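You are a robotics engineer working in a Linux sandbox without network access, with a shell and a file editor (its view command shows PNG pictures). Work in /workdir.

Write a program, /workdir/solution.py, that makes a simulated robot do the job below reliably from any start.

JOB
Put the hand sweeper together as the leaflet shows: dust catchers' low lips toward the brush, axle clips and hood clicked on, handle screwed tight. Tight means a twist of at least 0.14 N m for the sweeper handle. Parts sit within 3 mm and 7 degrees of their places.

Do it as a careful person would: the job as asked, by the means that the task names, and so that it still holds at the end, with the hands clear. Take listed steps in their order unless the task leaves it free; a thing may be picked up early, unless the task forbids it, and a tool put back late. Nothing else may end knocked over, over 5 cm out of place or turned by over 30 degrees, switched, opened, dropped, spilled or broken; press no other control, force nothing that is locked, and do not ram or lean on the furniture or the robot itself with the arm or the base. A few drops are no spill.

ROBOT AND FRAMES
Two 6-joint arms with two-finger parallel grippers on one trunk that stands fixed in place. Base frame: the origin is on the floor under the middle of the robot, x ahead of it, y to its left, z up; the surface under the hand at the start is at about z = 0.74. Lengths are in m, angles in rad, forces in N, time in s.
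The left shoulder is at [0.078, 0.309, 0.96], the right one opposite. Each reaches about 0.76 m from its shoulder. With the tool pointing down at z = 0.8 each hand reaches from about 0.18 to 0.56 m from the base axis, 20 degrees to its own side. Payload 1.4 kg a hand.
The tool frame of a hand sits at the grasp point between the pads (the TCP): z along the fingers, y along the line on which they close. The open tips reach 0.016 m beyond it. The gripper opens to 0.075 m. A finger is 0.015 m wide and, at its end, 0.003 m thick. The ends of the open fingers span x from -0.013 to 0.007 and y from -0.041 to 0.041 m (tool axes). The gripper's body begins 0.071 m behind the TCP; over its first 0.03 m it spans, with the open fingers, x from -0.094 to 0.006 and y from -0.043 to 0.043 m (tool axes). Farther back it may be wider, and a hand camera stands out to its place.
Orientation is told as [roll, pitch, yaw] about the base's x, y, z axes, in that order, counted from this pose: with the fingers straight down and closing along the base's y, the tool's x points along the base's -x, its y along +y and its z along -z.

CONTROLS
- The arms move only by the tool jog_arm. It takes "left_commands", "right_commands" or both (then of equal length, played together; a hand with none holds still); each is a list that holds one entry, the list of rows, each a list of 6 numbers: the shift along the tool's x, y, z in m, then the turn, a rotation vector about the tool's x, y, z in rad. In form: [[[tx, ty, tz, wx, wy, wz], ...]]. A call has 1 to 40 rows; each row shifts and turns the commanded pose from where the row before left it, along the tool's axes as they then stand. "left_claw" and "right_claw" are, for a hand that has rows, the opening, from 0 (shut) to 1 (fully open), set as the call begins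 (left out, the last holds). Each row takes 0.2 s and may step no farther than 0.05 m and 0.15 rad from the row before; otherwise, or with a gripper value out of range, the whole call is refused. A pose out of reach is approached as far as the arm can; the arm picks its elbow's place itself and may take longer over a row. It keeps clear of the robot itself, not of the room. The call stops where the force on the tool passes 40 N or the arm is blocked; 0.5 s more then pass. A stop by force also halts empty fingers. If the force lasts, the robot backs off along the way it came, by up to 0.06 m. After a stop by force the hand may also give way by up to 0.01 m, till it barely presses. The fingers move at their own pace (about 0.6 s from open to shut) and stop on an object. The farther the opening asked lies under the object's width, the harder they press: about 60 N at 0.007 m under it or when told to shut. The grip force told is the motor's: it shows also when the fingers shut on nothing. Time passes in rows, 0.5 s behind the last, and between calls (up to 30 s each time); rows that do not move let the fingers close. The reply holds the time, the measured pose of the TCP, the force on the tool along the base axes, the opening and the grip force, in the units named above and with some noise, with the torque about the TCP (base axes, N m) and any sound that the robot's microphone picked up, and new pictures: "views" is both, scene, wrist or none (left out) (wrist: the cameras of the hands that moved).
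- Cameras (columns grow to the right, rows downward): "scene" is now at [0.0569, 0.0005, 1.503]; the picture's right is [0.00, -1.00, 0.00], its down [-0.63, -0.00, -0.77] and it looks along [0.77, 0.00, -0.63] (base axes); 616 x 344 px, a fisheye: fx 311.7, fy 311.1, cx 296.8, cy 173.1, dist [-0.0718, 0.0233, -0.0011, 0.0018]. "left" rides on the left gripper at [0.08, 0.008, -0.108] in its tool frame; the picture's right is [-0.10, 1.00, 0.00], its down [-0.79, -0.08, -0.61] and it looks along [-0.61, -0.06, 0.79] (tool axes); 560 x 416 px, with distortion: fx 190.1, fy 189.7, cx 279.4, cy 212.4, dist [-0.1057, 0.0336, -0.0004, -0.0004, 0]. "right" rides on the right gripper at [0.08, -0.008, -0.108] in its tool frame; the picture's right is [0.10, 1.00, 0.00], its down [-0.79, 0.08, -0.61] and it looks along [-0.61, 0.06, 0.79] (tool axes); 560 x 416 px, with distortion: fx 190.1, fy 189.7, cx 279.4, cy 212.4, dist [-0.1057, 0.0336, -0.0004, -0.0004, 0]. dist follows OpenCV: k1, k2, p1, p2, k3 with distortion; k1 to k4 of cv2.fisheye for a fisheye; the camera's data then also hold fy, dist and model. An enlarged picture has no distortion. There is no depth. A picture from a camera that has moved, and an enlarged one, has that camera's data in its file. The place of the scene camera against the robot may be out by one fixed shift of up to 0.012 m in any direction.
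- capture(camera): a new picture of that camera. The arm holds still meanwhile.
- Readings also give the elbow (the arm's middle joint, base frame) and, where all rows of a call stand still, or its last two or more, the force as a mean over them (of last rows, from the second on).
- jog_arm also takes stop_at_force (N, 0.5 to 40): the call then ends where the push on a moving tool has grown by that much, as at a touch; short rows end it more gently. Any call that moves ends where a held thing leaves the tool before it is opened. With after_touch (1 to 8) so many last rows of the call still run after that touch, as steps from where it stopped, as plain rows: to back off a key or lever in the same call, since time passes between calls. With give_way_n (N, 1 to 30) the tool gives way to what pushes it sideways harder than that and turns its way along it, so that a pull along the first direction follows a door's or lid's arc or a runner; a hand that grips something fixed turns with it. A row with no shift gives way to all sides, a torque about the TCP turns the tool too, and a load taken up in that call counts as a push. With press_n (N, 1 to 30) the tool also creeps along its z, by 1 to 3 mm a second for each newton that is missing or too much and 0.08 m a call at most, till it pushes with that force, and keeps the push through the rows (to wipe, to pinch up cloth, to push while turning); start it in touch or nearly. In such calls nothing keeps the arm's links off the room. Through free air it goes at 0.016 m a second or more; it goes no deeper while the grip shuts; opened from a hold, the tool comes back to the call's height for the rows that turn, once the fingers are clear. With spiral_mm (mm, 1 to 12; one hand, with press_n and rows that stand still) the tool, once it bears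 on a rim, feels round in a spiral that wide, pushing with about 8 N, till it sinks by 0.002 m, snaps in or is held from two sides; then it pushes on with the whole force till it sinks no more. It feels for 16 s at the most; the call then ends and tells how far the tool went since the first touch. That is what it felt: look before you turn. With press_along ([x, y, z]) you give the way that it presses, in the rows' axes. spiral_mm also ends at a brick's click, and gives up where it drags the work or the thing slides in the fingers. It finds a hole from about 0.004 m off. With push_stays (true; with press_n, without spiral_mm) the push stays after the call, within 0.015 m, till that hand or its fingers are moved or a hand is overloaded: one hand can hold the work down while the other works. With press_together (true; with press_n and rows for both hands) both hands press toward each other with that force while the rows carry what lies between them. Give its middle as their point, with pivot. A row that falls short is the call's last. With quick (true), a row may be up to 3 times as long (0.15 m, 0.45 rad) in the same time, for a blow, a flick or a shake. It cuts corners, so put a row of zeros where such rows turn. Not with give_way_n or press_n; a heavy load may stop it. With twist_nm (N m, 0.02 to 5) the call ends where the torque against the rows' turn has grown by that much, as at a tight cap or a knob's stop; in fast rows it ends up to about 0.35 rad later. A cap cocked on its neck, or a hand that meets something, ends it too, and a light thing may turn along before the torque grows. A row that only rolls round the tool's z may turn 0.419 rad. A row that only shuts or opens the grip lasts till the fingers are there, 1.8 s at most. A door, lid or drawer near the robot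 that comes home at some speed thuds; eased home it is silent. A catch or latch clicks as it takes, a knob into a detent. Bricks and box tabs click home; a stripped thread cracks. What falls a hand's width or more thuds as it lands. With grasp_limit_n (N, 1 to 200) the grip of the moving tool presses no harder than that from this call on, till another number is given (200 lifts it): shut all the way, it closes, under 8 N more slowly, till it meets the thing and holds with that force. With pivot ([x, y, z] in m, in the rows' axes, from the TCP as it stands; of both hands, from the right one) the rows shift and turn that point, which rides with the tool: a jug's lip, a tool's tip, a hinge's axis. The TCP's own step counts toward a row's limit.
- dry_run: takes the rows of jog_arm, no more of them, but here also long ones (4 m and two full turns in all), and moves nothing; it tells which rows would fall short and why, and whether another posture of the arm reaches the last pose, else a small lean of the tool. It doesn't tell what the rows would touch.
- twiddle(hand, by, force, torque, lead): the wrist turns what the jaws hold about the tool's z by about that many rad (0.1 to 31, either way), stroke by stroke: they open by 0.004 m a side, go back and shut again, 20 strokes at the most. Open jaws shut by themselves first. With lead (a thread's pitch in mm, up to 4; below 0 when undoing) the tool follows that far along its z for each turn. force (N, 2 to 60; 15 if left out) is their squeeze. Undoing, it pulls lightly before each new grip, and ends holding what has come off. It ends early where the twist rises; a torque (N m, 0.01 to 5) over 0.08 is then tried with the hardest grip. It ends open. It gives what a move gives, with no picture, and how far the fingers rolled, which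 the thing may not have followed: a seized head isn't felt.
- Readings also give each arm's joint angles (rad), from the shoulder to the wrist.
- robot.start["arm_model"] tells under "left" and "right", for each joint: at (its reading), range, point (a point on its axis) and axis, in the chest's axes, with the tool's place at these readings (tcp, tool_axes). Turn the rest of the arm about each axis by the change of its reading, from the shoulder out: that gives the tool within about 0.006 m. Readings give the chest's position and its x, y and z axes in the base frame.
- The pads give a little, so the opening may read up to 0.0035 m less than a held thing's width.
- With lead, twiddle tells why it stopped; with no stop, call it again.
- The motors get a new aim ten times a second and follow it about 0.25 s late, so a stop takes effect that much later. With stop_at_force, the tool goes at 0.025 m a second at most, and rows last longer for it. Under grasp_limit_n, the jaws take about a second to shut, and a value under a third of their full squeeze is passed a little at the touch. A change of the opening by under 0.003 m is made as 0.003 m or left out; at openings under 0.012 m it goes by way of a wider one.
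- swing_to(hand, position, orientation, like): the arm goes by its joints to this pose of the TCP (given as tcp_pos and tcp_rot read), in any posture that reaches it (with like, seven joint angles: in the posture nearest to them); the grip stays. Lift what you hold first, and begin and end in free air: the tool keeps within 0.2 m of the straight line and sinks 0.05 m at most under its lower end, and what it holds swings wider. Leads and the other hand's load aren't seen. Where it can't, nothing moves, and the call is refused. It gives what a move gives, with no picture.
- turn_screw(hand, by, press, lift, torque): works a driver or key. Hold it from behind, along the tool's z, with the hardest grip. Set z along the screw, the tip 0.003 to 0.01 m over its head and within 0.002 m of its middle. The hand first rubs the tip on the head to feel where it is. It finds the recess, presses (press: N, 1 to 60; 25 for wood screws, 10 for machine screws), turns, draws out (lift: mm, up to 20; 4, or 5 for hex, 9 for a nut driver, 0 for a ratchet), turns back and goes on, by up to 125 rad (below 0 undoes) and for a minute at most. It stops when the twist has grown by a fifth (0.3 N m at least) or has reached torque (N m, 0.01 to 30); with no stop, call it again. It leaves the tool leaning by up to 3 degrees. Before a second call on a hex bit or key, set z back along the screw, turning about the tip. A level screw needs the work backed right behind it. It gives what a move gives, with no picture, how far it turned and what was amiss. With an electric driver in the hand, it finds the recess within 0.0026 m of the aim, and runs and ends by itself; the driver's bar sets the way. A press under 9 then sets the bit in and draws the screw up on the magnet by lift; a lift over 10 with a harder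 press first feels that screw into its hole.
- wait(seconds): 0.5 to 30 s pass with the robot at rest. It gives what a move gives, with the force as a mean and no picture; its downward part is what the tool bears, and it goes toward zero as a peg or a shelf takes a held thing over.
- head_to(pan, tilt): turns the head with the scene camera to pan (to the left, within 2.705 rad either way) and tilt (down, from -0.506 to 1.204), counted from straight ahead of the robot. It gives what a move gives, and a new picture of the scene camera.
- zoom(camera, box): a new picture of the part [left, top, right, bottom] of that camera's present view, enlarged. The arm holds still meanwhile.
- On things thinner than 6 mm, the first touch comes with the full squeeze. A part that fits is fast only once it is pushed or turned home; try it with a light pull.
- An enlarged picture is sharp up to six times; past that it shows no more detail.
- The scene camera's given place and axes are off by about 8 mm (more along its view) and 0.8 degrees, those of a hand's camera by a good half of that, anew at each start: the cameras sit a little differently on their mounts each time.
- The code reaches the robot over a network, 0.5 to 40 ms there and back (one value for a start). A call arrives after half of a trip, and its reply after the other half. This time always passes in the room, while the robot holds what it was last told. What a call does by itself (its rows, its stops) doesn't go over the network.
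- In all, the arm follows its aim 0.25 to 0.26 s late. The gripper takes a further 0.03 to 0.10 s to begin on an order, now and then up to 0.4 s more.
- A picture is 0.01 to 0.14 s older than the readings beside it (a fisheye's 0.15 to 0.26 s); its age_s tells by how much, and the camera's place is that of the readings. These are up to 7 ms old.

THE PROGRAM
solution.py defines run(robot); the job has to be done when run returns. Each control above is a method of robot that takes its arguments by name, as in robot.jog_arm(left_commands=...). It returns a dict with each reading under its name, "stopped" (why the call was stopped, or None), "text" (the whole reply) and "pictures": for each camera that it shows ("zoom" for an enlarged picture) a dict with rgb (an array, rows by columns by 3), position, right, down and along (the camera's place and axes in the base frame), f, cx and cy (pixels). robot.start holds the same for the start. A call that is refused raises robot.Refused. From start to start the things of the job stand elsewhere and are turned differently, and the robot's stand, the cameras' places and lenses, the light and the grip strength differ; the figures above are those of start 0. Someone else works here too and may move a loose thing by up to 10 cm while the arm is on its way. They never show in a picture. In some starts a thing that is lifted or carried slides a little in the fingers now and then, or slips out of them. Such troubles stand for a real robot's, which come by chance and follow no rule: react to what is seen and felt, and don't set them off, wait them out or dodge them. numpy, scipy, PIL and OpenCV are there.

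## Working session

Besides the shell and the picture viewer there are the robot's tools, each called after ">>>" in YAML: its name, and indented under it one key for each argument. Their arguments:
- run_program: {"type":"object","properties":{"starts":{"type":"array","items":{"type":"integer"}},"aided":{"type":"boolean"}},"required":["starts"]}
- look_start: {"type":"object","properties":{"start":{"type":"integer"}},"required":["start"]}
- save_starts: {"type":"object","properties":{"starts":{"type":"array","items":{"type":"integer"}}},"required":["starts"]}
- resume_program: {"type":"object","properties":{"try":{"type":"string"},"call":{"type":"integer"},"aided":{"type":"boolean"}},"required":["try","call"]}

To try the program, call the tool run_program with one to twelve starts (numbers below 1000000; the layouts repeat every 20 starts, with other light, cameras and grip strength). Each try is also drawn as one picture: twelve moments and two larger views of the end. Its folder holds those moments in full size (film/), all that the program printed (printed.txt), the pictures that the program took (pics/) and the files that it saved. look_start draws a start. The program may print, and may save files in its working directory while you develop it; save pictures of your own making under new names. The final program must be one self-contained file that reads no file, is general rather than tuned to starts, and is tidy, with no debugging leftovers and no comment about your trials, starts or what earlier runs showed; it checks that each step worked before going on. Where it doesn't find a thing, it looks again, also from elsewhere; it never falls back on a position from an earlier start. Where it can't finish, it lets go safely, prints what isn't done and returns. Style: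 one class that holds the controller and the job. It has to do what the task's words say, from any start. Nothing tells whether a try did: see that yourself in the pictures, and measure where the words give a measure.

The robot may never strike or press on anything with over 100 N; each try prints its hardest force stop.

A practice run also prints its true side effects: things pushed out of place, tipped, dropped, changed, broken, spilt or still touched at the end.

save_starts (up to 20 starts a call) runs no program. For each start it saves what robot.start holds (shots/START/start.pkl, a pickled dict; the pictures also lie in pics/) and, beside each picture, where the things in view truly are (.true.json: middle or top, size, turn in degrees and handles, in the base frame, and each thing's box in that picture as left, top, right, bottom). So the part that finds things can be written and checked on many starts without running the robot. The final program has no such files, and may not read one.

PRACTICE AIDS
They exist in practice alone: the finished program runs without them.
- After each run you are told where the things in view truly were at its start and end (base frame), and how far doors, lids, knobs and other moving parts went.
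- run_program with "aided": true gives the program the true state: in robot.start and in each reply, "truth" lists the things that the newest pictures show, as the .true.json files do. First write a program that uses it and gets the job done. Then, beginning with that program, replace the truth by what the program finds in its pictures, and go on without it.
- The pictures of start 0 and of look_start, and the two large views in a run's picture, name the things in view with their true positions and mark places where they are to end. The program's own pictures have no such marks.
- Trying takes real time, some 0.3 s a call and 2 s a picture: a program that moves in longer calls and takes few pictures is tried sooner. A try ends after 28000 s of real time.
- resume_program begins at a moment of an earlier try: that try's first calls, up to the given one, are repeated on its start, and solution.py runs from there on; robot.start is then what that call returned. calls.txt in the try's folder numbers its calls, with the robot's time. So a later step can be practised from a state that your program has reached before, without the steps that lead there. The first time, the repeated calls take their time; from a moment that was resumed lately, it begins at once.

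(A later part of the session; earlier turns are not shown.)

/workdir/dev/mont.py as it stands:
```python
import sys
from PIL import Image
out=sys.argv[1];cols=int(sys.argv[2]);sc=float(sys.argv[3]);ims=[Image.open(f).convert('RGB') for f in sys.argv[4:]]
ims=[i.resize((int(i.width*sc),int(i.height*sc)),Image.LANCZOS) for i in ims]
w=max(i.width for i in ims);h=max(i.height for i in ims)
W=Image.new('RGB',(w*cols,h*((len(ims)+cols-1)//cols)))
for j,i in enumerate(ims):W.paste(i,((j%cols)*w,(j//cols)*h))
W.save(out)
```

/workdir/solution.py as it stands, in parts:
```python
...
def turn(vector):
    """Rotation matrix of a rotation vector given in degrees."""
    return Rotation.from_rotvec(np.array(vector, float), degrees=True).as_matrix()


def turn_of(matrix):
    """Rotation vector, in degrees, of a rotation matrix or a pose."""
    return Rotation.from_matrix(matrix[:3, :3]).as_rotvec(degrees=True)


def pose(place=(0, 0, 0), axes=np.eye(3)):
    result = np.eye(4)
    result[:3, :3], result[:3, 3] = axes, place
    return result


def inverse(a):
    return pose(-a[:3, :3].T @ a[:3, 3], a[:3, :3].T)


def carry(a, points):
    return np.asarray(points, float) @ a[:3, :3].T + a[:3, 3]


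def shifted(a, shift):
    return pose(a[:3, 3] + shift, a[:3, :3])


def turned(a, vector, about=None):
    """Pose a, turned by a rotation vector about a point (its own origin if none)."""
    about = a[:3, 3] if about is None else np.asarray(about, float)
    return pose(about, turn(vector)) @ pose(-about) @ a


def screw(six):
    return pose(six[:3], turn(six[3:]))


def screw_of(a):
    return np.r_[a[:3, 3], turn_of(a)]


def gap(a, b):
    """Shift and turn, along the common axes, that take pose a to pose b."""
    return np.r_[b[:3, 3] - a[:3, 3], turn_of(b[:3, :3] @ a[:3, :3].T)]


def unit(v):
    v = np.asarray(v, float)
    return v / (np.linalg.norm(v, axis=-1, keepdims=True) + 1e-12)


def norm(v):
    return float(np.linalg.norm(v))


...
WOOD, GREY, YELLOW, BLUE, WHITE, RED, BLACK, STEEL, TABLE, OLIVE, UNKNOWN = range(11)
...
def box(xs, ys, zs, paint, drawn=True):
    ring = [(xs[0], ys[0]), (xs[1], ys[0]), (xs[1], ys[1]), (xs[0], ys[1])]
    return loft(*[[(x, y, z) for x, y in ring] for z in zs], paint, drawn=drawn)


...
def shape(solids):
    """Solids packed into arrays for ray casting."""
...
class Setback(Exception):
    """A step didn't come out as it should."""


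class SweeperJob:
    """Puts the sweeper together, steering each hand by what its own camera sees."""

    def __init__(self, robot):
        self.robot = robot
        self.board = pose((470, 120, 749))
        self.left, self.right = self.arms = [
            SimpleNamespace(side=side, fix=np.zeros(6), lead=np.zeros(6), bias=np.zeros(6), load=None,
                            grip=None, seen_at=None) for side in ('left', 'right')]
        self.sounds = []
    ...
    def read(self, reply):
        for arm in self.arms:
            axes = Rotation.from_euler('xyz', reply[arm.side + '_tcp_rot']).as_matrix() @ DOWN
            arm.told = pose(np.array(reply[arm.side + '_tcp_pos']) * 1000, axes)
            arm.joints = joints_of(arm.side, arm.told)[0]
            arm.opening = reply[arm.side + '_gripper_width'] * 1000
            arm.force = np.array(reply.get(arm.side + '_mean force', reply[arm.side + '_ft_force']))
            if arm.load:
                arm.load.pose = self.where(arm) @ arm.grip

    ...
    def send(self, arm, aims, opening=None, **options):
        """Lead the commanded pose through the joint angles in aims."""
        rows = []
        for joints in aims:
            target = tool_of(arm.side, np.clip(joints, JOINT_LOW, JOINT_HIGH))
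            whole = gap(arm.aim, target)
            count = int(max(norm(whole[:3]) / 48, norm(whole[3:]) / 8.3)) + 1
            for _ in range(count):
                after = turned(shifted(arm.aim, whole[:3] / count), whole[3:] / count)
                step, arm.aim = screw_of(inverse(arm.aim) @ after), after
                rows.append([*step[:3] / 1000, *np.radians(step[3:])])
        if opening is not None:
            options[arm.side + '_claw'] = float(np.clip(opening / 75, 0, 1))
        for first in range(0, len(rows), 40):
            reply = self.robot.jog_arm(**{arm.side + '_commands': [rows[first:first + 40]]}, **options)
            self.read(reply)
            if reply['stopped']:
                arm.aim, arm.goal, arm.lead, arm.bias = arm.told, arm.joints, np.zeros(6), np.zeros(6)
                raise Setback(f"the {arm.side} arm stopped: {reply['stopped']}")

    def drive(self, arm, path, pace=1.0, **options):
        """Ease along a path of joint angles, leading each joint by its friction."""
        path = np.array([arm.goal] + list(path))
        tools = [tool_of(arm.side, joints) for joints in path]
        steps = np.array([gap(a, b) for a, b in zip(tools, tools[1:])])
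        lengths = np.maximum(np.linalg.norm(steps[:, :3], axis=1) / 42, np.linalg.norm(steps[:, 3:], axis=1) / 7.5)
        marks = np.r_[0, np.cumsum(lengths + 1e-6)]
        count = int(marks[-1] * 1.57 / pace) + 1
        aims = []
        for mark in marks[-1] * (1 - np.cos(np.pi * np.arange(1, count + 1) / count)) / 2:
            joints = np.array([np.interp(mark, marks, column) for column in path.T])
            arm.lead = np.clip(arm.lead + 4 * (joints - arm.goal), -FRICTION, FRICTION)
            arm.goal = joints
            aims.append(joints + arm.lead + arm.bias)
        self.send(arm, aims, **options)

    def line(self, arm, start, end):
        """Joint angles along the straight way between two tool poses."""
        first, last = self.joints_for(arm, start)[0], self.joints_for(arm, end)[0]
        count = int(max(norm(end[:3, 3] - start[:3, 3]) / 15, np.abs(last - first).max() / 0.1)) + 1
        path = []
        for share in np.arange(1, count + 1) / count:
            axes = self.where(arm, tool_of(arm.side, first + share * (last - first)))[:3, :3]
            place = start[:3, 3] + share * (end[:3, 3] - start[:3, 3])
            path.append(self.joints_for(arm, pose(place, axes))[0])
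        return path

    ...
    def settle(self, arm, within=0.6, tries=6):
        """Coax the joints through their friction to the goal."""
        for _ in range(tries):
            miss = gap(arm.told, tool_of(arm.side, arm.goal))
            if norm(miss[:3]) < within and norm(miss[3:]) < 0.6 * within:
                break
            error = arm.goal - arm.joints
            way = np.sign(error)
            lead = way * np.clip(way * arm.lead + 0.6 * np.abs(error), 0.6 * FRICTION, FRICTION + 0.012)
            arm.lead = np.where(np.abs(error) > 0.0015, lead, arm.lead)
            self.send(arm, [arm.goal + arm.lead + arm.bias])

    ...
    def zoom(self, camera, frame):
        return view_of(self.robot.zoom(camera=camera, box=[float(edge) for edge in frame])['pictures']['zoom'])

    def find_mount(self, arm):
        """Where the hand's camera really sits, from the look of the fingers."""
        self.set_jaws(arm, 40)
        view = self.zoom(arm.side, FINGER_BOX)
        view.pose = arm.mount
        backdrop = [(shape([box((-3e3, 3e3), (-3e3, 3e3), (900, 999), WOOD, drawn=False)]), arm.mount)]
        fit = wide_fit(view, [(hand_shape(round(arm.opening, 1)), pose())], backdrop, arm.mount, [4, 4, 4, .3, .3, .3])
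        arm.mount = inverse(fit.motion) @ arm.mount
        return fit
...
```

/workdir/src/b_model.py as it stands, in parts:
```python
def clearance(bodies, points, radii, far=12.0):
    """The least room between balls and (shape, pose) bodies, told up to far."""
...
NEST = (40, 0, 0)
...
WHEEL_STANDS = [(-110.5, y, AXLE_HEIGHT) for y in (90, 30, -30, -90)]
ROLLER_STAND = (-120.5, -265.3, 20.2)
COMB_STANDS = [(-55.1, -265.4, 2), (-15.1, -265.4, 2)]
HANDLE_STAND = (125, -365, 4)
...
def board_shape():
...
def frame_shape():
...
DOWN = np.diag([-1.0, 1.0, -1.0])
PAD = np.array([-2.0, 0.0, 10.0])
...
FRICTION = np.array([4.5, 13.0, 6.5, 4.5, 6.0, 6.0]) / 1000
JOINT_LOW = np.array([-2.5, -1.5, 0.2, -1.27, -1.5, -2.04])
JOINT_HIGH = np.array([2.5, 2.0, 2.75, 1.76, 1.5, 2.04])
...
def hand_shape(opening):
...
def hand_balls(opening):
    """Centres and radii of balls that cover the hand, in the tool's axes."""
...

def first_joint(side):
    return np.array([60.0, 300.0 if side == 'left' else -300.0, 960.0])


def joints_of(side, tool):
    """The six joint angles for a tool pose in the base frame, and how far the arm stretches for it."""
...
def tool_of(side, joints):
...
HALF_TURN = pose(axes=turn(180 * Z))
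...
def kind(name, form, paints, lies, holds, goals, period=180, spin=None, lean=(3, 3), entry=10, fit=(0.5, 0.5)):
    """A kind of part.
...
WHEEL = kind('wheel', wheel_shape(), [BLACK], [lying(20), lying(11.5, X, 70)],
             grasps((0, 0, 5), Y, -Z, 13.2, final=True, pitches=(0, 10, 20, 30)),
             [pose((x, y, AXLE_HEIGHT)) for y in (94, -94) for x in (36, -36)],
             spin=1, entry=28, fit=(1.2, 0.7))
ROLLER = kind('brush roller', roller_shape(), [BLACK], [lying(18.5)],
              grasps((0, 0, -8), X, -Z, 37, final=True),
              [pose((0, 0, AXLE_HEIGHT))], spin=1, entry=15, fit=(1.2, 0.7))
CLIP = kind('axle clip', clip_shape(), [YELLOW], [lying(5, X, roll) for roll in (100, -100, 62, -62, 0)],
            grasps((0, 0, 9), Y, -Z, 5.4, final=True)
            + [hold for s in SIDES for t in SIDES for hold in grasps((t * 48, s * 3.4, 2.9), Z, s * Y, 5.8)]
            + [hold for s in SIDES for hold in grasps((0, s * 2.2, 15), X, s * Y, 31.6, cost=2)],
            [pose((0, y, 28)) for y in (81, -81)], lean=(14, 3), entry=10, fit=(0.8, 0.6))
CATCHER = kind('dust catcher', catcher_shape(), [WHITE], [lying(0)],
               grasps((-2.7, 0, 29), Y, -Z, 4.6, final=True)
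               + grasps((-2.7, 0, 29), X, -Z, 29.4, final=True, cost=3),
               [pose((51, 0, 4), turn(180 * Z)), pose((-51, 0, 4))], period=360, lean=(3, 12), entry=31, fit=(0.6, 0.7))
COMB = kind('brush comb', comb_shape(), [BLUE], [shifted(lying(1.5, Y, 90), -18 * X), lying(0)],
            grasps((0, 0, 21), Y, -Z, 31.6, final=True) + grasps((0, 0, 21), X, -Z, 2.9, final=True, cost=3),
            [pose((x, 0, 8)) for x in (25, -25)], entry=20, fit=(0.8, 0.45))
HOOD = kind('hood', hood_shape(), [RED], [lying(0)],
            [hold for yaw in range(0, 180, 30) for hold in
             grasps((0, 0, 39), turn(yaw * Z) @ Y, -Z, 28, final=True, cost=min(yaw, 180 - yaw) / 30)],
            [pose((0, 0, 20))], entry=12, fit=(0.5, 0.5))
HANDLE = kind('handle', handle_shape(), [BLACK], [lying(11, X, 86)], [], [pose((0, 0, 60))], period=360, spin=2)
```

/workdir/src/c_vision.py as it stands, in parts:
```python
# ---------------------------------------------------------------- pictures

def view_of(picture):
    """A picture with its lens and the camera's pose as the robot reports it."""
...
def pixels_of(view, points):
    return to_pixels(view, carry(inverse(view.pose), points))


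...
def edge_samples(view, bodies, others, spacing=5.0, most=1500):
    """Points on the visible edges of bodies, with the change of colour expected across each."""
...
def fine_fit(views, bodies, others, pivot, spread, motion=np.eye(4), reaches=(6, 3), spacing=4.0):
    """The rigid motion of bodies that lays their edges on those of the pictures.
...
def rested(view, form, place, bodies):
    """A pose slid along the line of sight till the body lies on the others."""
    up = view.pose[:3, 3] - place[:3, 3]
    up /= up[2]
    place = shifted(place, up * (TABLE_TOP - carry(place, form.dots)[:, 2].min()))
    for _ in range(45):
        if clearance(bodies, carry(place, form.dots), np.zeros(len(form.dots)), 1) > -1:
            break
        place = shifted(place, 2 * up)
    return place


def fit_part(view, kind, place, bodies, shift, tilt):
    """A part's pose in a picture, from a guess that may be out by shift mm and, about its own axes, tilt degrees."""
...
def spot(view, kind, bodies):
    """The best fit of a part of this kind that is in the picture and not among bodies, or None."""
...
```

```bash
cd /workdir; sed -i 's/np.zeros(len(form.dots)), 1) > -1:/np.zeros(len(form.dots)), 1) > -2.5:/; s/    for _ in range(45):\n        if clearance/XX/' src/c_vision.py
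cat > src/d_job.py <<'E'
# ---------------------------------------------------------------- the job

WRIST_BOX = (120, 40, 440, 278)
FINGER_BOX = (160, 150, 400, 328)
REST = {'left': (230, 480, 990), 'right': (260, -295, 985)}
SURROUNDINGS = shape([box((205, 400), (-900, 900), (-40, 400), UNKNOWN),
                      box((-400, 400), (-900, -530), (-40, 900), UNKNOWN)])


class Setback(Exception):
    """A step didn't come out as it should."""


class SweeperJob:
    """Puts the sweeper together, steering each hand by what its own camera sees."""

    def __init__(self, robot):
        self.robot = robot
        self.board = pose((470, 120, 749))
        self.doubt = np.diag(np.r_[10, 10, 4, 0.3, 0.3, 1, np.tile(np.radians([0.8, 1, 1.5, 2, 2, 2]), 2)] ** 2)
        self.left, self.right = self.arms = [
            SimpleNamespace(side=side, slots=slice(first, first + 6), offsets=np.zeros(6), lead=np.zeros(6),
                            bias=np.zeros(6), load=None, grip=None, parked=False)
            for side, first in (('left', 6), ('right', 12))]
        self.read(robot.start)
        for arm in self.arms:
            arm.aim, arm.goal, arm.seen_at = arm.told, arm.joints, arm.joints
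            arm.mount = arm.told_mount = inverse(arm.told) @ view_of(robot.start['pictures'][arm.side]).told
        self.ground = SimpleNamespace(form=board_shape(), pose=pose())
        self.frame = SimpleNamespace(form=frame_shape(), pose=pose(NEST))
        stands = ([(WHEEL, stand) for stand in WHEEL_STANDS] + [(COMB, stand) for stand in COMB_STANDS]
                  + [(ROLLER, ROLLER_STAND), (HANDLE, HANDLE_STAND)])
        self.parts = [SimpleNamespace(kind=sort, form=sort.form, pose=stand and pose(stand), goal=None)
                      for sort, stand in stands + [(sort, None) for sort in (HOOD, CATCHER, CATCHER, CLIP, CLIP)]]

    # ------------------------------------------------------------ moving

    def read(self, reply):
        for arm in self.arms:
            axes = Rotation.from_euler('xyz', reply[arm.side + '_tcp_rot']).as_matrix() @ DOWN
            arm.opening = reply[arm.side + '_gripper_width'] * 1000
            arm.force = np.array(reply.get(arm.side + '_mean force', reply[arm.side + '_ft_force']))
            self.note_pose(arm, pose(np.array(reply[arm.side + '_tcp_pos']) * 1000, axes))

    def note_pose(self, arm, told):
        arm.told, arm.joints = told, joints_of(arm.side, told)[0]
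        if arm.load:
            arm.load.pose = self.where(arm) @ arm.grip

    def where(self, arm, joints=None):
        """The tool's true pose over the board, for joint angles as the motors tell them."""
        return inverse(self.board) @ tool_of(arm.side, (arm.joints if joints is None else joints) + arm.offsets)

    def joints_for(self, arm, tool):
        return joints_of(arm.side, self.board @ tool)[0] - arm.offsets

    def send(self, arm, aims, opening=None, **options):
        """Lead the commanded pose through the joint angles in aims."""
        rows = []
        for joints in aims:
            whole = gap(arm.aim, tool_of(arm.side, np.clip(joints, JOINT_LOW, JOINT_HIGH)))
            count = int(max(norm(whole[:3]) / 48, norm(whole[3:]) / 8.3)) + 1
            for _ in range(count):
                after = turned(shifted(arm.aim, whole[:3] / count), whole[3:] / count)
                step, arm.aim = screw_of(inverse(arm.aim) @ after), after
                rows.append([*step[:3] / 1000, *np.radians(step[3:])])
        if opening is not None:
            options[arm.side + '_claw'] = float(np.clip(opening / 75, 0, 1))
        arm.parked = False
        for first in range(0, len(rows), 40):
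            reply = self.robot.jog_arm(**{arm.side + '_commands': [rows[first:first + 40]]}, **options)
            self.read(reply)
            if reply['stopped']:
                arm.aim, arm.goal, arm.lead, arm.bias = arm.told, arm.joints, np.zeros(6), np.zeros(6)
                raise Setback(f"the {arm.side} arm stopped: {reply['stopped']}")

    def drive(self, arm, path, pace=1.0, **options):
        """Ease along a path of joint angles, leading each joint by its friction."""
        path = np.array([arm.goal] + list(path))
        tools = [tool_of(arm.side, joints) for joints in path]
        steps = np.array([gap(a, b) for a, b in zip(tools, tools[1:])])
        lengths = np.maximum(np.linalg.norm(steps[:, :3], axis=1) / 42, np.linalg.norm(steps[:, 3:], axis=1) / 7.5)
        marks = np.r_[0, np.cumsum(lengths + 1e-6)]
        count = int(marks[-1] * 1.57 / pace) + 1
        aims = []
        for mark in marks[-1] * (1 - np.cos(np.pi * np.arange(1, count + 1) / count)) / 2:
            joints = np.array([np.interp(mark, marks, column) for column in path.T])
            arm.lead = np.clip(arm.lead + 4 * (joints - arm.goal), -FRICTION, FRICTION)
            arm.goal = joints
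            aims.append(joints + arm.lead + arm.bias)
        self.send(arm, aims, **options)

    def line(self, arm, start, end):
        """Joint angles along the straight way between two tool poses."""
        first, last = self.joints_for(arm, start), self.joints_for(arm, end)
        count = int(max(norm(end[:3, 3] - start[:3, 3]) / 15, np.abs(last - first).max() / 0.1)) + 1
        path = []
        for share in np.arange(1, count + 1) / count:
            axes = self.where(arm, first + share * (last - first))[:3, :3]
            path.append(self.joints_for(arm, pose(start[:3, 3] + share * (end[:3, 3] - start[:3, 3]), axes)))
        return path

    def move(self, arm, tool, pace=0.2, **options):
        self.drive(arm, self.line(arm, self.where(arm, arm.goal), tool), pace, **options)

    def settle(self, arm, within=0.6, tries=6):
        """Coax the joints through their friction to the goal."""
        for _ in range(tries):
            miss = gap(arm.told, tool_of(arm.side, arm.goal))
            if norm(miss[:3]) < within and norm(miss[3:]) < 0.6 * within:
                break
            error = arm.goal - arm.joints
            way = np.sign(error)
            lead = way * np.clip(way * arm.lead + 0.6 * np.abs(error), 0.6 * FRICTION, FRICTION + 0.012)
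            arm.lead = np.where(np.abs(error) > 0.0015, lead, arm.lead)
            self.send(arm, [arm.goal + arm.lead + arm.bias])

    def set_jaws(self, arm, opening, rows=3, **options):
        self.send(arm, [joints_of(arm.side, arm.aim)[0]] * rows, opening, **options)

    def travel(self, arm, tool, **options):
        """Up, across just above whatever is in the way, and down to a tool pose."""
        start = self.where(arm, arm.goal)
        opening = max(arm.opening, options.get('opening', 0))
        wanted = min(22, self.room(arm, start, opening, 25) + 25) if norm(gap(start, tool)[:3]) < 30 else 22
        for height in np.arange(min(start[2, 3], tool[2, 3]), 260, 15):
            a, b = (shifted(end, Z * max(height - end[2, 3], 0)) for end in (start, tool))
            across = self.line(arm, a, b)
            if all(self.room(arm, self.where(arm, joints), opening, 25) > wanted
                   for joints in [self.joints_for(arm, a)] + across):
                break
        self.drive(arm, self.line(arm, start, a) + across + self.line(arm, b, tool), **options)

    def park(self, arm):
        if not arm.parked:
            self.travel(arm, inverse(self.board) @ pose(REST[arm.side], DOWN))
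            arm.parked = True

    def room(self, arm, tool, opening, far=8):
        """How near the hand, with its load, would come to the things on the board."""
        centres, radii = hand_balls(round(opening))
        if arm.load:
            centres = np.r_[centres, carry(arm.grip, arm.load.form.dots)]
            radii = np.r_[radii, np.zeros(len(arm.load.form.dots))]
        return clearance(self.bodies(arm.load), carry(tool, centres), radii, far)

    def other(self, arm):
        return self.right if arm is self.left else self.left

    # ------------------------------------------------------------ seeing

    def bodies(self, *without):
        return [(thing.form, thing.pose) for thing in [self.ground, self.frame] + self.parts
                if thing.pose is not None and all(thing is not other for other in without)]

    def hands(self):
        return [(hand_shape(round(arm.opening, 1)), self.where(arm)) for arm in self.arms]

    def picture(self, camera, frame=None):
        if frame is None:
            return view_of(self.robot.capture(camera=camera)['pictures'][camera])
        return view_of(self.robot.zoom(camera=camera, box=[float(edge) for edge in frame])['pictures']['zoom'])

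    def find_mount(self, arm):
        """Where the hand's camera really sits, from the look of the fingers."""
        self.set_jaws(arm, 70)
        view = self.picture(arm.side, FINGER_BOX)
        view.pose = arm.mount
        backdrop = [(shape([box((-3e3, 3e3), (-3e3, 3e3), (900, 999), WOOD, drawn=False)]), arm.mount)]
        fit = wide_fit(view, [(hand_shape(round(arm.opening, 1)), pose())], backdrop, arm.mount, [4, 4, 8, .3, .3, .3])
        arm.mount = inverse(fit.motion) @ arm.mount
        return fit

    def survey(self, first=False):
        """Enlarged views of both halves of the board from the head, with the hands out of the way."""
        for arm in self.arms:
            self.park(arm)
        whole = view_of(self.robot.head_to(pan=0.25, tilt=1.0)['pictures']['scene'])
        whole.pose, whole.hidden_by = inverse(self.board) @ whole.told, self.hands()
        fit = wide_fit(whole, self.bodies(), [], pose(), [45, 45, 5, .7, .7, 3] if first else [12, 12, 12, .7, .7, 1])
        if fit.share < 0.5:
            raise Setback('the work board is not in sight')
        whole.pose = inverse(fit.motion) @ whole.pose
        if first:
            seen, eye = whole.told @ inverse(whole.pose), whole.told[:3, 3]
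            place = eye + (seen[:3, 3] - eye) * (self.board[2, 3] - eye[2]) / (seen[2, 3] - eye[2])
            self.board = pose((place + seen[:3, 3]) / 2 * [1, 1, 0] + self.board[2, 3] * Z, turn(turn_of(seen) * Z))
        views = []
        for middle in pixels_of(whole, [(0, 230, 0), (0, -210, 0)]):
            view = self.picture('scene', np.r_[middle - 92, np.minimum(middle + 92, whole.size)])
            axes = whole.pose[:3, :3] @ whole.told[:3, :3].T @ view.told[:3, :3]
            view.pose, view.hidden_by = pose(whole.pose[:3, 3], axes), self.hands()
            fit = wide_fit(view, self.bodies(), [], pose(), [5, 5, 8, .7, .7, .7])
            view.pose = inverse(fit.motion) @ view.pose
            views.append(view)
        return views

    def spot_missing(self, views):
        for part in self.parts:
            if part.pose is None:
                fits = [fit for view in views for fit in [spot(view, part.kind, self.bodies())] if fit]
                fit = max(fits, key=lambda fit: fit.worth, default=None)
                if fit and fit.share > 0.5 and fit.count > 25:
                    part.pose = fit.pose

    def sensitivity(self, arm):
        """How the tool's true pose changes with the board's pose and the joints' offsets."""
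        tool, table = self.where(arm), np.zeros((6, 18))
        table[:, :6] = np.transpose([gap(tool, screw(nudge) @ tool) for nudge in np.eye(6) * 1e-3]) * 1e3
        table[:, arm.slots] = np.transpose([gap(tool, self.where(arm, arm.joints + nudge))
                                            for nudge in np.eye(6) * 1e-5]) * 1e5
        return table

    def look(self, arm, frame=WRIST_BOX):
        """A picture from a hand's camera. The board in it tells where the hand truly is (a Kalman step)."""
        view = self.picture(arm.side, frame)
        self.note_pose(arm, view.told @ inverse(arm.told_mount))
        drift = np.zeros(18)
        drift[:3] = 0.4
        drift[arm.slots] = np.minimum(0.002 + 0.01 * np.abs(arm.joints - arm.seen_at).max(), 0.007)
        self.doubt, arm.seen_at = self.doubt + np.diag(drift ** 2), arm.joints
        table, tool = self.sensitivity(arm), self.where(arm)
        expected = table @ self.doubt @ table.T
        view.pose, view.hidden_by = tool @ arm.mount, self.hands()
        for widen in (1.2, 3):
            fit = wide_fit(view, self.bodies()[:2], self.bodies()[2:], pose(tool[:3, 3]),
                           widen * np.sqrt(np.diag(expected)))
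            if fit.share > 0.6:
                break
        view.sure = fit.share > 0.5 and fit.count > 40
        if view.sure:
            noise = fit.doubt + np.diag([0.1, 0.1, 0.1, 0.05, 0.05, 0.05]) ** 2
            gain, so_far = self.doubt @ table.T @ np.linalg.inv(expected + noise), np.zeros(18)
            for _ in range(3):
                step = gain @ (gap(self.where(arm), inverse(fit.motion) @ tool) + table @ so_far) - so_far
                self.board, so_far = self.board @ inverse(screw(step[:6])), so_far + step
                for each in self.arms:
                    each.offsets = each.offsets + step[each.slots]
            self.doubt = self.doubt - gain @ table @ self.doubt
            for each in self.arms:
                self.note_pose(each, each.told)
            view.pose, view.hidden_by = self.where(arm) @ arm.mount, self.hands()
        return view

    def refit(self, view, part, shift, tilt):
        """Measure a part's pose anew. Tells whether it was seen."""
        fit = fit_part(view, part.kind, part.pose, self.bodies(part), shift, tilt)
        seen = fit.share > 0.55 and fit.count > 20
        if seen:
            part.pose = fit.pose
        return seen

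    def find_again(self, view, part):
        """Measure a loose part whose pose is only roughly known, or find where it has gone to."""
        sort, bodies = part.kind, self.bodies(part)
        fits = [fit_part(view, sort, part.pose, bodies, 4, (*sort.lean, 4))]
        if fits[0].share < 0.8 or fits[0].count < 60:
            fits += filter(None, [spot(view, sort, bodies)])
        best = max(fits, key=lambda fit: fit.worth)
        twins = [best.pose, best.pose @ HALF_TURN] if sort is CATCHER else [best.pose]
        best = max((fit_part(view, sort, twin, bodies, 2, (*sort.lean, 2)) for twin in twins),
                   key=lambda fit: fit.worth)
        if best.share < 0.55 or best.count < 25:
            part.pose = None
            raise Setback(f'the {sort.name} is not where it was')
        part.pose = best.pose

    def refit_frame(self, view):
        """The frame has a little play in its nest, and takes the fitted parts along."""
        fit = fine_fit([view], [(self.frame.form, self.frame.pose)], self.bodies(self.frame), self.frame.pose,
                       [0.7, 0.7, 0.4, 0.05, 0.05, 0.25], reaches=(4, 2))
        if fit.share > 0.5:
            for thing in [self.frame] + [part for part in self.parts if part.goal is not None]:
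                thing.pose = fit.motion @ thing.pose

    def refit_load(self, view, arm, slack=1.0):
        """Measure how the hand holds its load. Tells whether it was seen."""
        part, pad = arm.load, shifted(self.where(arm), self.where(arm)[:3, :3] @ PAD)
        fit = wide_fit(view, [(part.form, part.pose)], self.bodies(part), pad,
                       slack * np.array([1.5, 0.6, 1.5, 1, 3, 1]))
        seen = fit.share > 0.5 and fit.count > 15
        if seen:
            part.pose = upright(part.kind, fit.motion @ part.pose, part.pose[:3, 2])
            arm.grip = inverse(self.where(arm)) @ part.pose
        return seen

    # ------------------------------------------------------------ planning

    def strain(self, arm, tool):
        """How near a tool pose lies to the end of the arm's range: 0 well within, over 5 beyond it."""
        joints, stretch = joints_of(arm.side, self.board @ tool)
        spare = np.minimum(joints - arm.offsets - JOINT_LOW, JOINT_HIGH - joints + arm.offsets)
        spare[2] = 1 if stretch > 200 else 0
        return max((stretch - 470) / 6, (0.25 - spare.min()) * 28, 0)

    def options(self, part, place, lift=30):
        """The cost of each arm and hold with which a part can be taken from or put at a pose."""
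        found, bodies = {}, self.bodies(part) + [(part.form, place), (SURROUNDINGS, pose())]
        for number, hold in enumerate(part.kind.holds):
            tool = place @ hold.tool
            if (place[:3, :3] @ hold.way)[2] > -0.6:
                continue
            costs = {arm.side: max(self.strain(arm, shifted(tool, up * Z)) for up in (0, lift)) for arm in self.arms}
            if min(costs.values()) < 5:
                centres, radii = hand_balls(round(hold.width + JAW_PLAY))
                room = clearance(bodies, carry(tool, centres[~TIPS]), radii[~TIPS], 8)
                tips = clearance(bodies, carry(tool, centres[TIPS]), radii[TIPS], 8)
                if room > 1.5 and tips > -1:
                    cost = hold.cost + max(6 - room, 0) + max(1 - tips, 0)
                    found.update({(side, number): cost + more for side, more in costs.items() if more < 5})
        return found

    def goal_poses(self, part, goal):
        place = self.frame.pose @ goal
        return [place] if part.kind.period == 360 else [place, place @ HALF_TURN]

    def plan(self, part, goal):
        """The cheapest way to bring a part to its goal, or nearer to it, as a list of legs."""
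        holds = part.kind.holds
        starts = self.options(part, part.pose)
        ends = [(cost, key, place) for place in self.goal_poses(part, goal)
                for key, cost in self.options(part, place, part.kind.entry + 10).items() if holds[key[1]].final]
        direct = [(cost + starts[key], key, place) for cost, key, place in ends if key in starts]
        if direct:
            _, (side, number), place = min(direct, key=lambda way: way[0])
            return [SimpleNamespace(arm=getattr(self, side), hold=holds[number], place=place)]
        raise Setback(f'there is no way to take the {part.kind.name}')

    # ------------------------------------------------------------ handling

    def pick(self, arm, part, hold):
        """Close in on a part by sight, grip it and lift it."""
        self.park(self.other(arm))
        opening, planned = hold.width + JAW_PLAY, part.pose
        tool = part.pose @ hold.tool
        wary = 3 * math.sqrt(np.trace((self.sensitivity(arm) @ self.doubt @ self.sensitivity(arm).T)[:3, :3]))
        self.travel(arm, shifted(tool, Z * max(40, 75 + wary - tool[2, 3])), opening=opening)
        self.find_again(self.look(arm, None if wary > 25 else WRIST_BOX), part)
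        part.pose = upright(part.kind, part.pose)
        moved_by = gap(planned, part.pose)
        if norm(moved_by[:3]) > 15 or norm(moved_by[3:]) > 12:
            raise Setback(f'the {part.kind.name} lies otherwise than it seemed')
        for height, within in ((22, 1.2), (18, 1.5), (18, 2)):
            self.move(arm, shifted(part.pose @ hold.tool, height * Z), 0.5)
            self.settle(arm, 1.0)
            view = self.look(arm)
            if not self.refit(view, part, 2, 2):
                self.find_again(view, part)
            part.pose = upright(part.kind, part.pose)
            if norm(gap(self.where(arm), part.pose @ hold.tool)[:2]) < within:
                break
        self.move(arm, part.pose @ hold.tool)
        self.settle(arm, 0.8, 3)
        self.set_jaws(arm, 0)
        if not -4.5 < arm.opening - hold.width < 1.5:
            self.set_jaws(arm, opening)
            self.move(arm, shifted(self.where(arm), 30 * Z))
            raise Setback(f'the fingers missed the {part.kind.name}')
        self.take(arm, part, hold)
        self.move(arm, shifted(self.where(arm), 30 * Z))
        self.check_load(arm, self.look(arm), 2)

    def take(self, arm, part, hold):
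        """Note a part as held: the fingers have centred it and squared it to themselves."""
        grip = inverse(self.where(arm)) @ part.pose
        closing, pad = grip[:3, :3] @ hold.tool[:3, 1], carry(grip @ hold.tool, PAD)
        arm.grip = shifted(turned(grip, np.degrees(np.cross(closing, Y)), pad), -pad[1] * Y)
        arm.load, arm.hold, part.goal = part, hold, None
        self.note_pose(arm, arm.told)

    def check_load(self, arm, view, slack=1.0):
        part = arm.load
        if arm.opening < arm.hold.width - 4.5 or not (self.refit_load(view, arm, slack)
                                                       or self.refit_load(view, arm, 4)):
            arm.load, part.pose = None, None
            raise Setback(f'the {part.kind.name} has left the fingers')

    def line_up(self, arm, place, height, looks=6):
        """Hold the load just over a pose in the frame, by sight."""
        sort, goal = arm.load.kind, inverse(self.frame.pose) @ place
        for _ in range(looks):
            self.move(arm, shifted(self.frame.pose @ goal, height * Z) @ inverse(arm.grip), 0.3)
            self.settle(arm, 0.5)
            view = self.look(arm)
            self.refit_frame(view)
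            self.check_load(arm, view, 0.5)
            miss = np.abs(carry(arm.load.pose, sort.form.corners) - carry(self.frame.pose @ goal, sort.form.corners))
            if (miss[:, :2].max(0) < sort.fit).all():
                break
        return self.frame.pose @ goal

    def put(self, arm, place, goal):
        """Bring the load to its place in the frame and let go."""
        part, sort = arm.load, arm.load.kind
        self.travel(arm, shifted(place, (sort.entry + 20) * Z) @ inverse(arm.grip), pace=0.7)
        view = self.look(arm)
        self.check_load(arm, view)
        place = self.line_up(arm, place, sort.entry + 3)
        tool = place @ inverse(arm.grip)
        tool = shifted(tool, Z * max(0, 0.5 - self.tip_room(arm, tool)))
        self.move(arm, tool, 0.1)
        self.settle(arm, 1.0, 2)
        self.let_go(arm)
        part.pose, part.goal = place, goal
        self.move(arm, shifted(self.where(arm), 25 * Z))
        self.refit(self.look(arm), part, 3, 3)

    def tip_room(self, arm, tool):
        """How far the fingertips are above the frame's walls, if they are over them."""
        tips = carry(tool, hand_balls(round(arm.opening + 8))[0][TIPS])
        over = np.abs(tips[:, 1] - self.frame.pose[1, 3]) > 74
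        return tips[over, 2].min() - 28 if over.any() else 99

    def let_go(self, arm):
        opening, arm.load = max(arm.hold.width + 9, 13), None
        self.set_jaws(arm, opening)

    def fit_in(self, sort, goal):
        """Take a part of this kind to a goal in the frame."""
        part = next(part for part in self.parts if part.kind is sort and part.goal is None)
        for leg in self.plan(part, goal):
            self.pick(leg.arm, part, leg.hold)
            self.put(leg.arm, leg.place, goal)
E
cat >> src/b_model.py <<'E'


def upright(sort, place, up=Z):
    """The same pose of a round part, rolled so that its z is as near to up as can be."""
    if sort.spin != 1 or abs(place[:3, 1] @ up) > 0.99:
        return place
    y = place[:3, 1]
    x = unit(np.cross(y, up))
    return pose(place[:3, 3], np.array([x, y, np.cross(x, y)]).T)


E
python3 - <<'E'
s=open('/workdir/src/b_model.py').read()
s=s.replace("def first_joint(side):","TIPS = hand_balls(0)[0][:, 2] > 5\nJAW_PLAY = 16\n\n\ndef first_joint(side):")
open('/workdir/src/b_model.py','w').write(s)
E
cat > dev/harness.py <<'E'


# ================= development harness
import os, pickle, time
np.set_printoptions(precision=2, suppress=True, linewidth=200)
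KINDS = {k.name: k for k in (WHEEL, ROLLER, CLIP, CATCHER, COMB, HOOD, HANDLE)}


def draw(view, bodies, others=(), sc=1, spacing=4, im=None, col=(0, 255, 0)):
    if im is None:
        im = (255 * (view.rgb / 255) ** .7).astype(np.uint8)
        im = np.ascontiguousarray(cv2.resize(im, None, fx=sc, fy=sc, interpolation=cv2.INTER_CUBIC)[:, :, ::-1])
    if bodies:
        s = edge_samples(view, bodies, list(others), spacing, most=6000)
        for u in s.pixels: cv2.circle(im, tuple(((u + .5) * sc * 16 - 8).astype(int)), 8, col, -1, cv2.LINE_8, 4)
    return im


class Counted:
    KNOWN = None
    def __init__(s, robot, n=0):
        s._r, s.n, s.start, s.Refused, s.t, s.trace = robot, n, robot.start, robot.Refused, 0, []
        s.truth = robot.start.get('truth')
    def __getattr__(s, name):
        def call(**kw):
            s.n += 1
            r = getattr(s._r, name)(**kw)
            s.t = r.get('time_s', s.t)
            s.truth = r.get('truth') or s.truth
            s.last = r
            odd = {k: v for k, v in r.items() if v and k not in ('text', 'pictures', 'truth', 'time_s') and not k.startswith(('left_', 'right_', 'chest', 'head'))}
            if odd: print(f'      #{s.n} {name}', odd)
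            return r
        return call


class Saver(pickle.Pickler):
    def persistent_id(s, o):
        for k in KINDS.values():
            if o is k: return ('kind', k.name)
            if o is k.form: return ('form', k.name)
            if type(o) is SimpleNamespace and hasattr(o, 'way'):
                for i, h in enumerate(k.holds):
                    if h is o: return ('hold', k.name, i)
            if type(o) is np.ndarray and o.shape == (4, 4):
                for i, g in enumerate(k.goals):
                    if g is o: return ('goal', k.name, i)


class Loader(pickle.Unpickler):
    def persistent_load(s, p):
        k = KINDS[p[1]]
        return k if p[0] == 'kind' else k.form if p[0] == 'form' else k.holds[p[2]] if p[0] == 'hold' else k.goals[p[2]]


def eul(T): return np.r_[T[:3, 3], Rotation.from_matrix(T[:3, :3]).as_euler('xyz', degrees=True)]


class Dev(SweeperJob):
    pending = None
    def __init__(s, robot, resume=None):
        os.makedirs('ov', exist_ok=True); os.makedirs('ck', exist_ok=True)
        if resume:
            s.__dict__.update(Loader(open(resume, 'rb')).load())
            s.ground.form, s.frame.form = board_shape(), frame_shape()
            s.robot = Counted(robot, int(os.path.basename(resume)[:-4]))
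        else:
            super().__init__(Counted(robot))
    def say(s, *a): print(f'#{s.robot.n} t{s.robot.t:.0f}', *a)
    def checkpoint(s, tag=''):
        s.flush()
        Saver(open(f'ck/{s.robot.n}.pkl', 'wb')).dump({k: v for k, v in s.__dict__.items() if k not in ('robot', 'pending')})
        s.say('== checkpoint', tag)
    def flush(s):
        if s.pending:
            n, v = s.pending; s.pending = None
            B = s.bodies(); H = s.hands()
            im = draw(v, B[:2], B[2:] + H, sc=1.3, spacing=7)
            im = draw(v, B[2:], B[:2] + H, sc=1.3, im=im, col=(255, 0, 255))
            im = draw(v, H, B, sc=1.3, im=im, col=(255, 255, 0), spacing=7)
            cv2.putText(im, str(n), (4, 18), 0, .6, (255, 255, 255), 2)
            cv2.imwrite(f'ov/{n:04d}.jpg', im, [1, 88])
            pickle.dump(dict(pose=v.pose, hands=[(a.opening, s.where(a)) for a in s.arms], frame=s.frame.pose,
                             parts=[(p.kind.name, p.pose) for p in s.parts]), open(f'ov/{n:04d}.pkl', 'wb'))
    def picture(s, *a, **k):
        s.flush(); v = super().picture(*a, **k); s.pending = (s.robot.n, v); return v
    def send(s, arm, aims, opening=None, **k):
        s.flush()
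        try: super().send(arm, aims, opening, **k)
        finally:
            s.robot.trace.append((s.robot.n, arm.side, len(aims), arm.goal, arm.joints, arm.lead, arm.bias, joints_of(arm.side, arm.aim)[0], arm.force, arm.opening))
            if VERBOSE > 1: s.say('   send', arm.side, len(aims), 'op', round(arm.opening, 1), 'miss', gap(tool_of(arm.side, arm.goal), arm.told), 'F', arm.force)
    def find_mount(s, arm):
        f = super().find_mount(arm); s.pending = None
        s.say('mount', arm.side, round(f.share, 2), f.count, screw_of(inverse(arm.told_mount) @ arm.mount))
    def look(s, arm, *a, **k):
        FITS.clear(); b = s.where(arm); v = super().look(arm, *a, **k)
        if VERBOSE: s.say(' look', arm.side, FITS, 'at', s.where(arm)[:3, 3], 'surprise', gap(b, s.where(arm)))
        return v
    def refit(s, view, part, *a):
        FITS.clear(); b = part.pose; r = super().refit(view, part, *a)
        if VERBOSE: s.say('  refit', part.kind.name, FITS, eul(part.pose), 'by', gap(b, part.pose))
        return r
    def find_again(s, view, part):
        FITS.clear(); b = part.pose
        try: super().find_again(view, part)
        finally: s.say('  find', part.kind.name, FITS, None if part.pose is None else eul(part.pose))
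    def refit_frame(s, view):
        super().refit_frame(view)
        if VERBOSE: s.say('  frame', eul(s.frame.pose))
    def refit_load(s, view, arm, *a):
        FITS.clear(); b = arm.load.pose; r = super().refit_load(view, arm, *a)
        if VERBOSE: s.say('  load', FITS, 'in frame', eul(inverse(s.frame.pose) @ arm.load.pose), 'by', gap(b, arm.load.pose), 'op', round(arm.opening, 1))
        return r
    def pick(s, arm, part, hold):
        s.say('PICK', arm.side, part.kind.name, eul(part.pose), 'tool', eul(part.pose @ hold.tool @ pose(axes=DOWN))[3:])
        return super().pick(arm, part, hold)
    def finish(s):
        s.flush(); pickle.dump(s.robot.trace, open('trace.pkl', 'wb'))
        s.say('cpu', round(time.process_time()), 'offsets', [np.degrees(a.offsets) for a in s.arms], 'board', eul(s.board))


FITS = []
VERBOSE = 1
_wide = wide_fit
def wide_fit(*a, **k):
    f = _wide(*a, **k); FITS.append((round(float(f.share), 2), f.count)); return f
E
cat > dev/t1.py <<'E'
def run(robot):
    global VERBOSE; VERBOSE=2
    j=Dev(robot)
    try:
        views=j.survey(True)
        j.spot_missing(views)
        j.say('board',eul(j.board),[(p.kind.name,None if p.pose is None else eul(p.pose)) for p in j.parts[8:]])
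        for a in j.arms:j.find_mount(a);a.parked=True
        j.checkpoint('survey')
        for g in WHEEL.goals:
            j.fit_in(WHEEL,g);j.checkpoint('wheel')
        j.fit_in(ROLLER,ROLLER.goals[0]);j.checkpoint('roller')
    finally:j.finish()
E
cat > mk.sh <<'E'
#!/bin/sh
cd /workdir; cat src/*.py dev/harness.py dev/$1.py > solution.py; python3 -c "import ast;ast.parse(open('solution.py').read())"; python3 -m pyflakes solution.py 2>/dev/null | grep -i undefined
E
chmod +x mk.sh; ./mk.sh t1; python3 -c "exec(open('solution.py').read())"
```

```text
(no output)
```

>>> run_program:
  starts: [0]

```text
start 0: the program crashed; ended at 16 s after 9 calls; force stops 0; side effects: none; picture: runs/009_start0/film.png
truly, at the start (base frame, m): brush roller middle [0.352, -0.117, 0.769], turned 0.0 degrees; sweeper wheel middle [0.362, 0.238, 0.769], turned 0.0 degrees; sweeper wheel middle [0.362, 0.178, 0.769], turned 0.0 degrees; sweeper wheel middle [0.362, 0.118, 0.769], turned 0.0 degrees; sweeper wheel middle [0.362, 0.058, 0.769], turned 0.0 degrees; brush comb middle [0.417, -0.117, 0.769], turned -90.0 degrees; brush comb middle [0.457, -0.117, 0.769], turned -90.0 degrees; dust catcher middle [0.331, 0.354, 0.772], turned 84.0 degrees; dust catcher middle [0.422, 0.423, 0.772], turned -90.0 degrees; axle clip middle [0.538, -0.096, 0.753], turned -118.0 degrees; axle clip middle [0.604, -0.042, 0.753], turned 2.0 degrees; sweeper hood middle [0.544, 0.423, 0.777], turned -90.0 degrees; sweeper handle middle [0.597, -0.217, 0.82], turned -90.0 degrees; sweeper work board middle [0.472, 0.148, 0.756], turned -90.0 degrees; sweeper frame middle [0.512, 0.148, 0.766], turned -90.0 degrees
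truly, at the end (base frame, m): brush roller middle [0.352, -0.117, 0.769], turned 0.0 degrees; sweeper wheel middle [0.362, 0.238, 0.769], turned 0.0 degrees; sweeper wheel middle [0.362, 0.178, 0.769], turned 0.0 degrees; sweeper wheel middle [0.362, 0.118, 0.769], turned 0.0 degrees; sweeper wheel middle [0.362, 0.058, 0.769], turned 0.0 degrees; brush comb middle [0.417, -0.117, 0.769], turned -90.0 degrees; brush comb middle [0.457, -0.117, 0.769], turned -90.0 degrees; dust catcher middle [0.331, 0.354, 0.772], turned 84.0 degrees; dust catcher middle [0.422, 0.423, 0.772], turned -90.0 degrees; axle clip middle [0.538, -0.096, 0.753], turned -118.0 degrees; axle clip middle [0.604, -0.042, 0.753], turned 2.0 degrees; sweeper hood middle [0.544, 0.423, 0.777], turned -90.0 degrees; sweeper handle middle [0.597, -0.217, 0.82], turned -90.0 degrees
      #1 jog_arm {"left joints allow a turn about the tool's z of": [1.396, -2.967]}
#1 t1    send left 3 op 74.9 miss [ 1.   -0.1   0.9   0.29  0.    0.11] F [-0.6 -2.1 -2. ]
      #2 jog_arm {"right joints allow a turn about the tool's z of": [2.094, -2.269]}
#2 t3    send right 5 op 74.9 miss [-0.4  -0.2   0.3  -0.   -0.4  -0.11] F [1.9 0.8 1.2]
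#5 t4 board [484.33 138.01 749.     0.     0.     0.57] [('hood', array([ 75.78, 278.51,  -4.69,   0.3 ,  -0.02,   0.1 ])), ('dust catcher', array([-138.99,  209.  ,   -5.2 ,   -0.84,   -0.45,  174.49])), ('dust catcher', array([-45.56, 279.9 ,  -7.29,   1.03,  -0.73,   0.61])), ('axle clip', array([ 119.73, -190.7 ,    7.63,   95.67,    1.75,   90.99])), ('axle clip', array([  67.82, -235.44,    5.55,  -80.16,   -0.31,  151.61]))]
      #6 jog_arm {"left joints allow a turn about the tool's z of": [1.396, -2.967]}
#6 t15    send left 3 op 69.8 miss [ 1.    0.3   2.2   0.34 -0.57 -0.11] F [ 0.54  0.63 -0.12]
#7 t15 mount left 0.94 188 [-2.32 -0.96  1.16 -0.05 -0.04  0.24]
      #8 jog_arm {"right joints allow a turn about the tool's z of": [2.094, -2.269]}
#8 t16    send right 3 op 69.8 miss [-1.2  -1.    0.   -0.17 -0.29 -0.17] F [0.64 0.41 0.17]
#9 t16 mount right 0.99 181 [ 1.36  0.03 -2.36  0.04 -0.04 -0.26]
#9 t16 == checkpoint survey
#9 t16 cpu 10 offsets [array([0., 0., 0., 0., 0., 0.]), array([0., 0., 0., 0., 0., 0.])] board [484.33 138.01 749.     0.     0.     0.57]
Traceback (most recent call last):
  File "solution.py", line 1298, in run
    j.fit_in(WHEEL,g);j.checkpoint('wheel')
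    ~~~~~~~~^^^^^^^^^
  File "solution.py", line 1158, in fit_in
    for leg in self.plan(part, goal):
               ~~~~~~~~~^^^^^^^^^^^^
  File "solution.py", line 1064, in plan
    raise Setback(f'there is no way to take the {part.kind.name}')
<run_path>.Setback: there is no way to take the wheel
```

```bash
cd /workdir; ls runs/009_start0/ov runs/009_start0/pics; python3 dev/mont.py pics/a.png 3 0.8 runs/009_start0/ov/*.jpg; cat runs/009_start0/pics/004_zoom.json; cat runs/009_start0/pics/003_scene.json
```

```text
runs/009_start0/ov:
0004.jpg
0004.pkl
0005.jpg
0005.pkl

runs/009_start0/pics:
000_left.json
000_left.png
000_right.json
000_right.png
000_scene.json
000_scene.png
003_scene.json
003_scene.png
004_zoom.json
004_zoom.png
005_zoom.json
005_zoom.png
008_zoom.json
008_zoom.png
010_zoom.json
010_zoom.png
{"position": [0.0334, 0.0201, 1.4739], "right": [0.2455, -0.9694, 0.0], "down": [-0.815, -0.2064, -0.5414], "along": [0.5249, 0.1329, -0.8407], "f": 871.0, "cx": 574.2, "cy": 364.8, "age_s": 0.183}{"position": [0.0334, 0.0201, 1.4739], "right": [0.2454, -0.9694, 0.0], "down": [-0.815, -0.2063, -0.5415], "along": [0.525, 0.1329, -0.8407], "f": 311.7, "cx": 296.8, "cy": 173.1, "fy": 311.1, "dist": [-0.0718, 0.0233, -0.0011, 0.0018], "model": "fisheye", "age_s": 0.192}
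```

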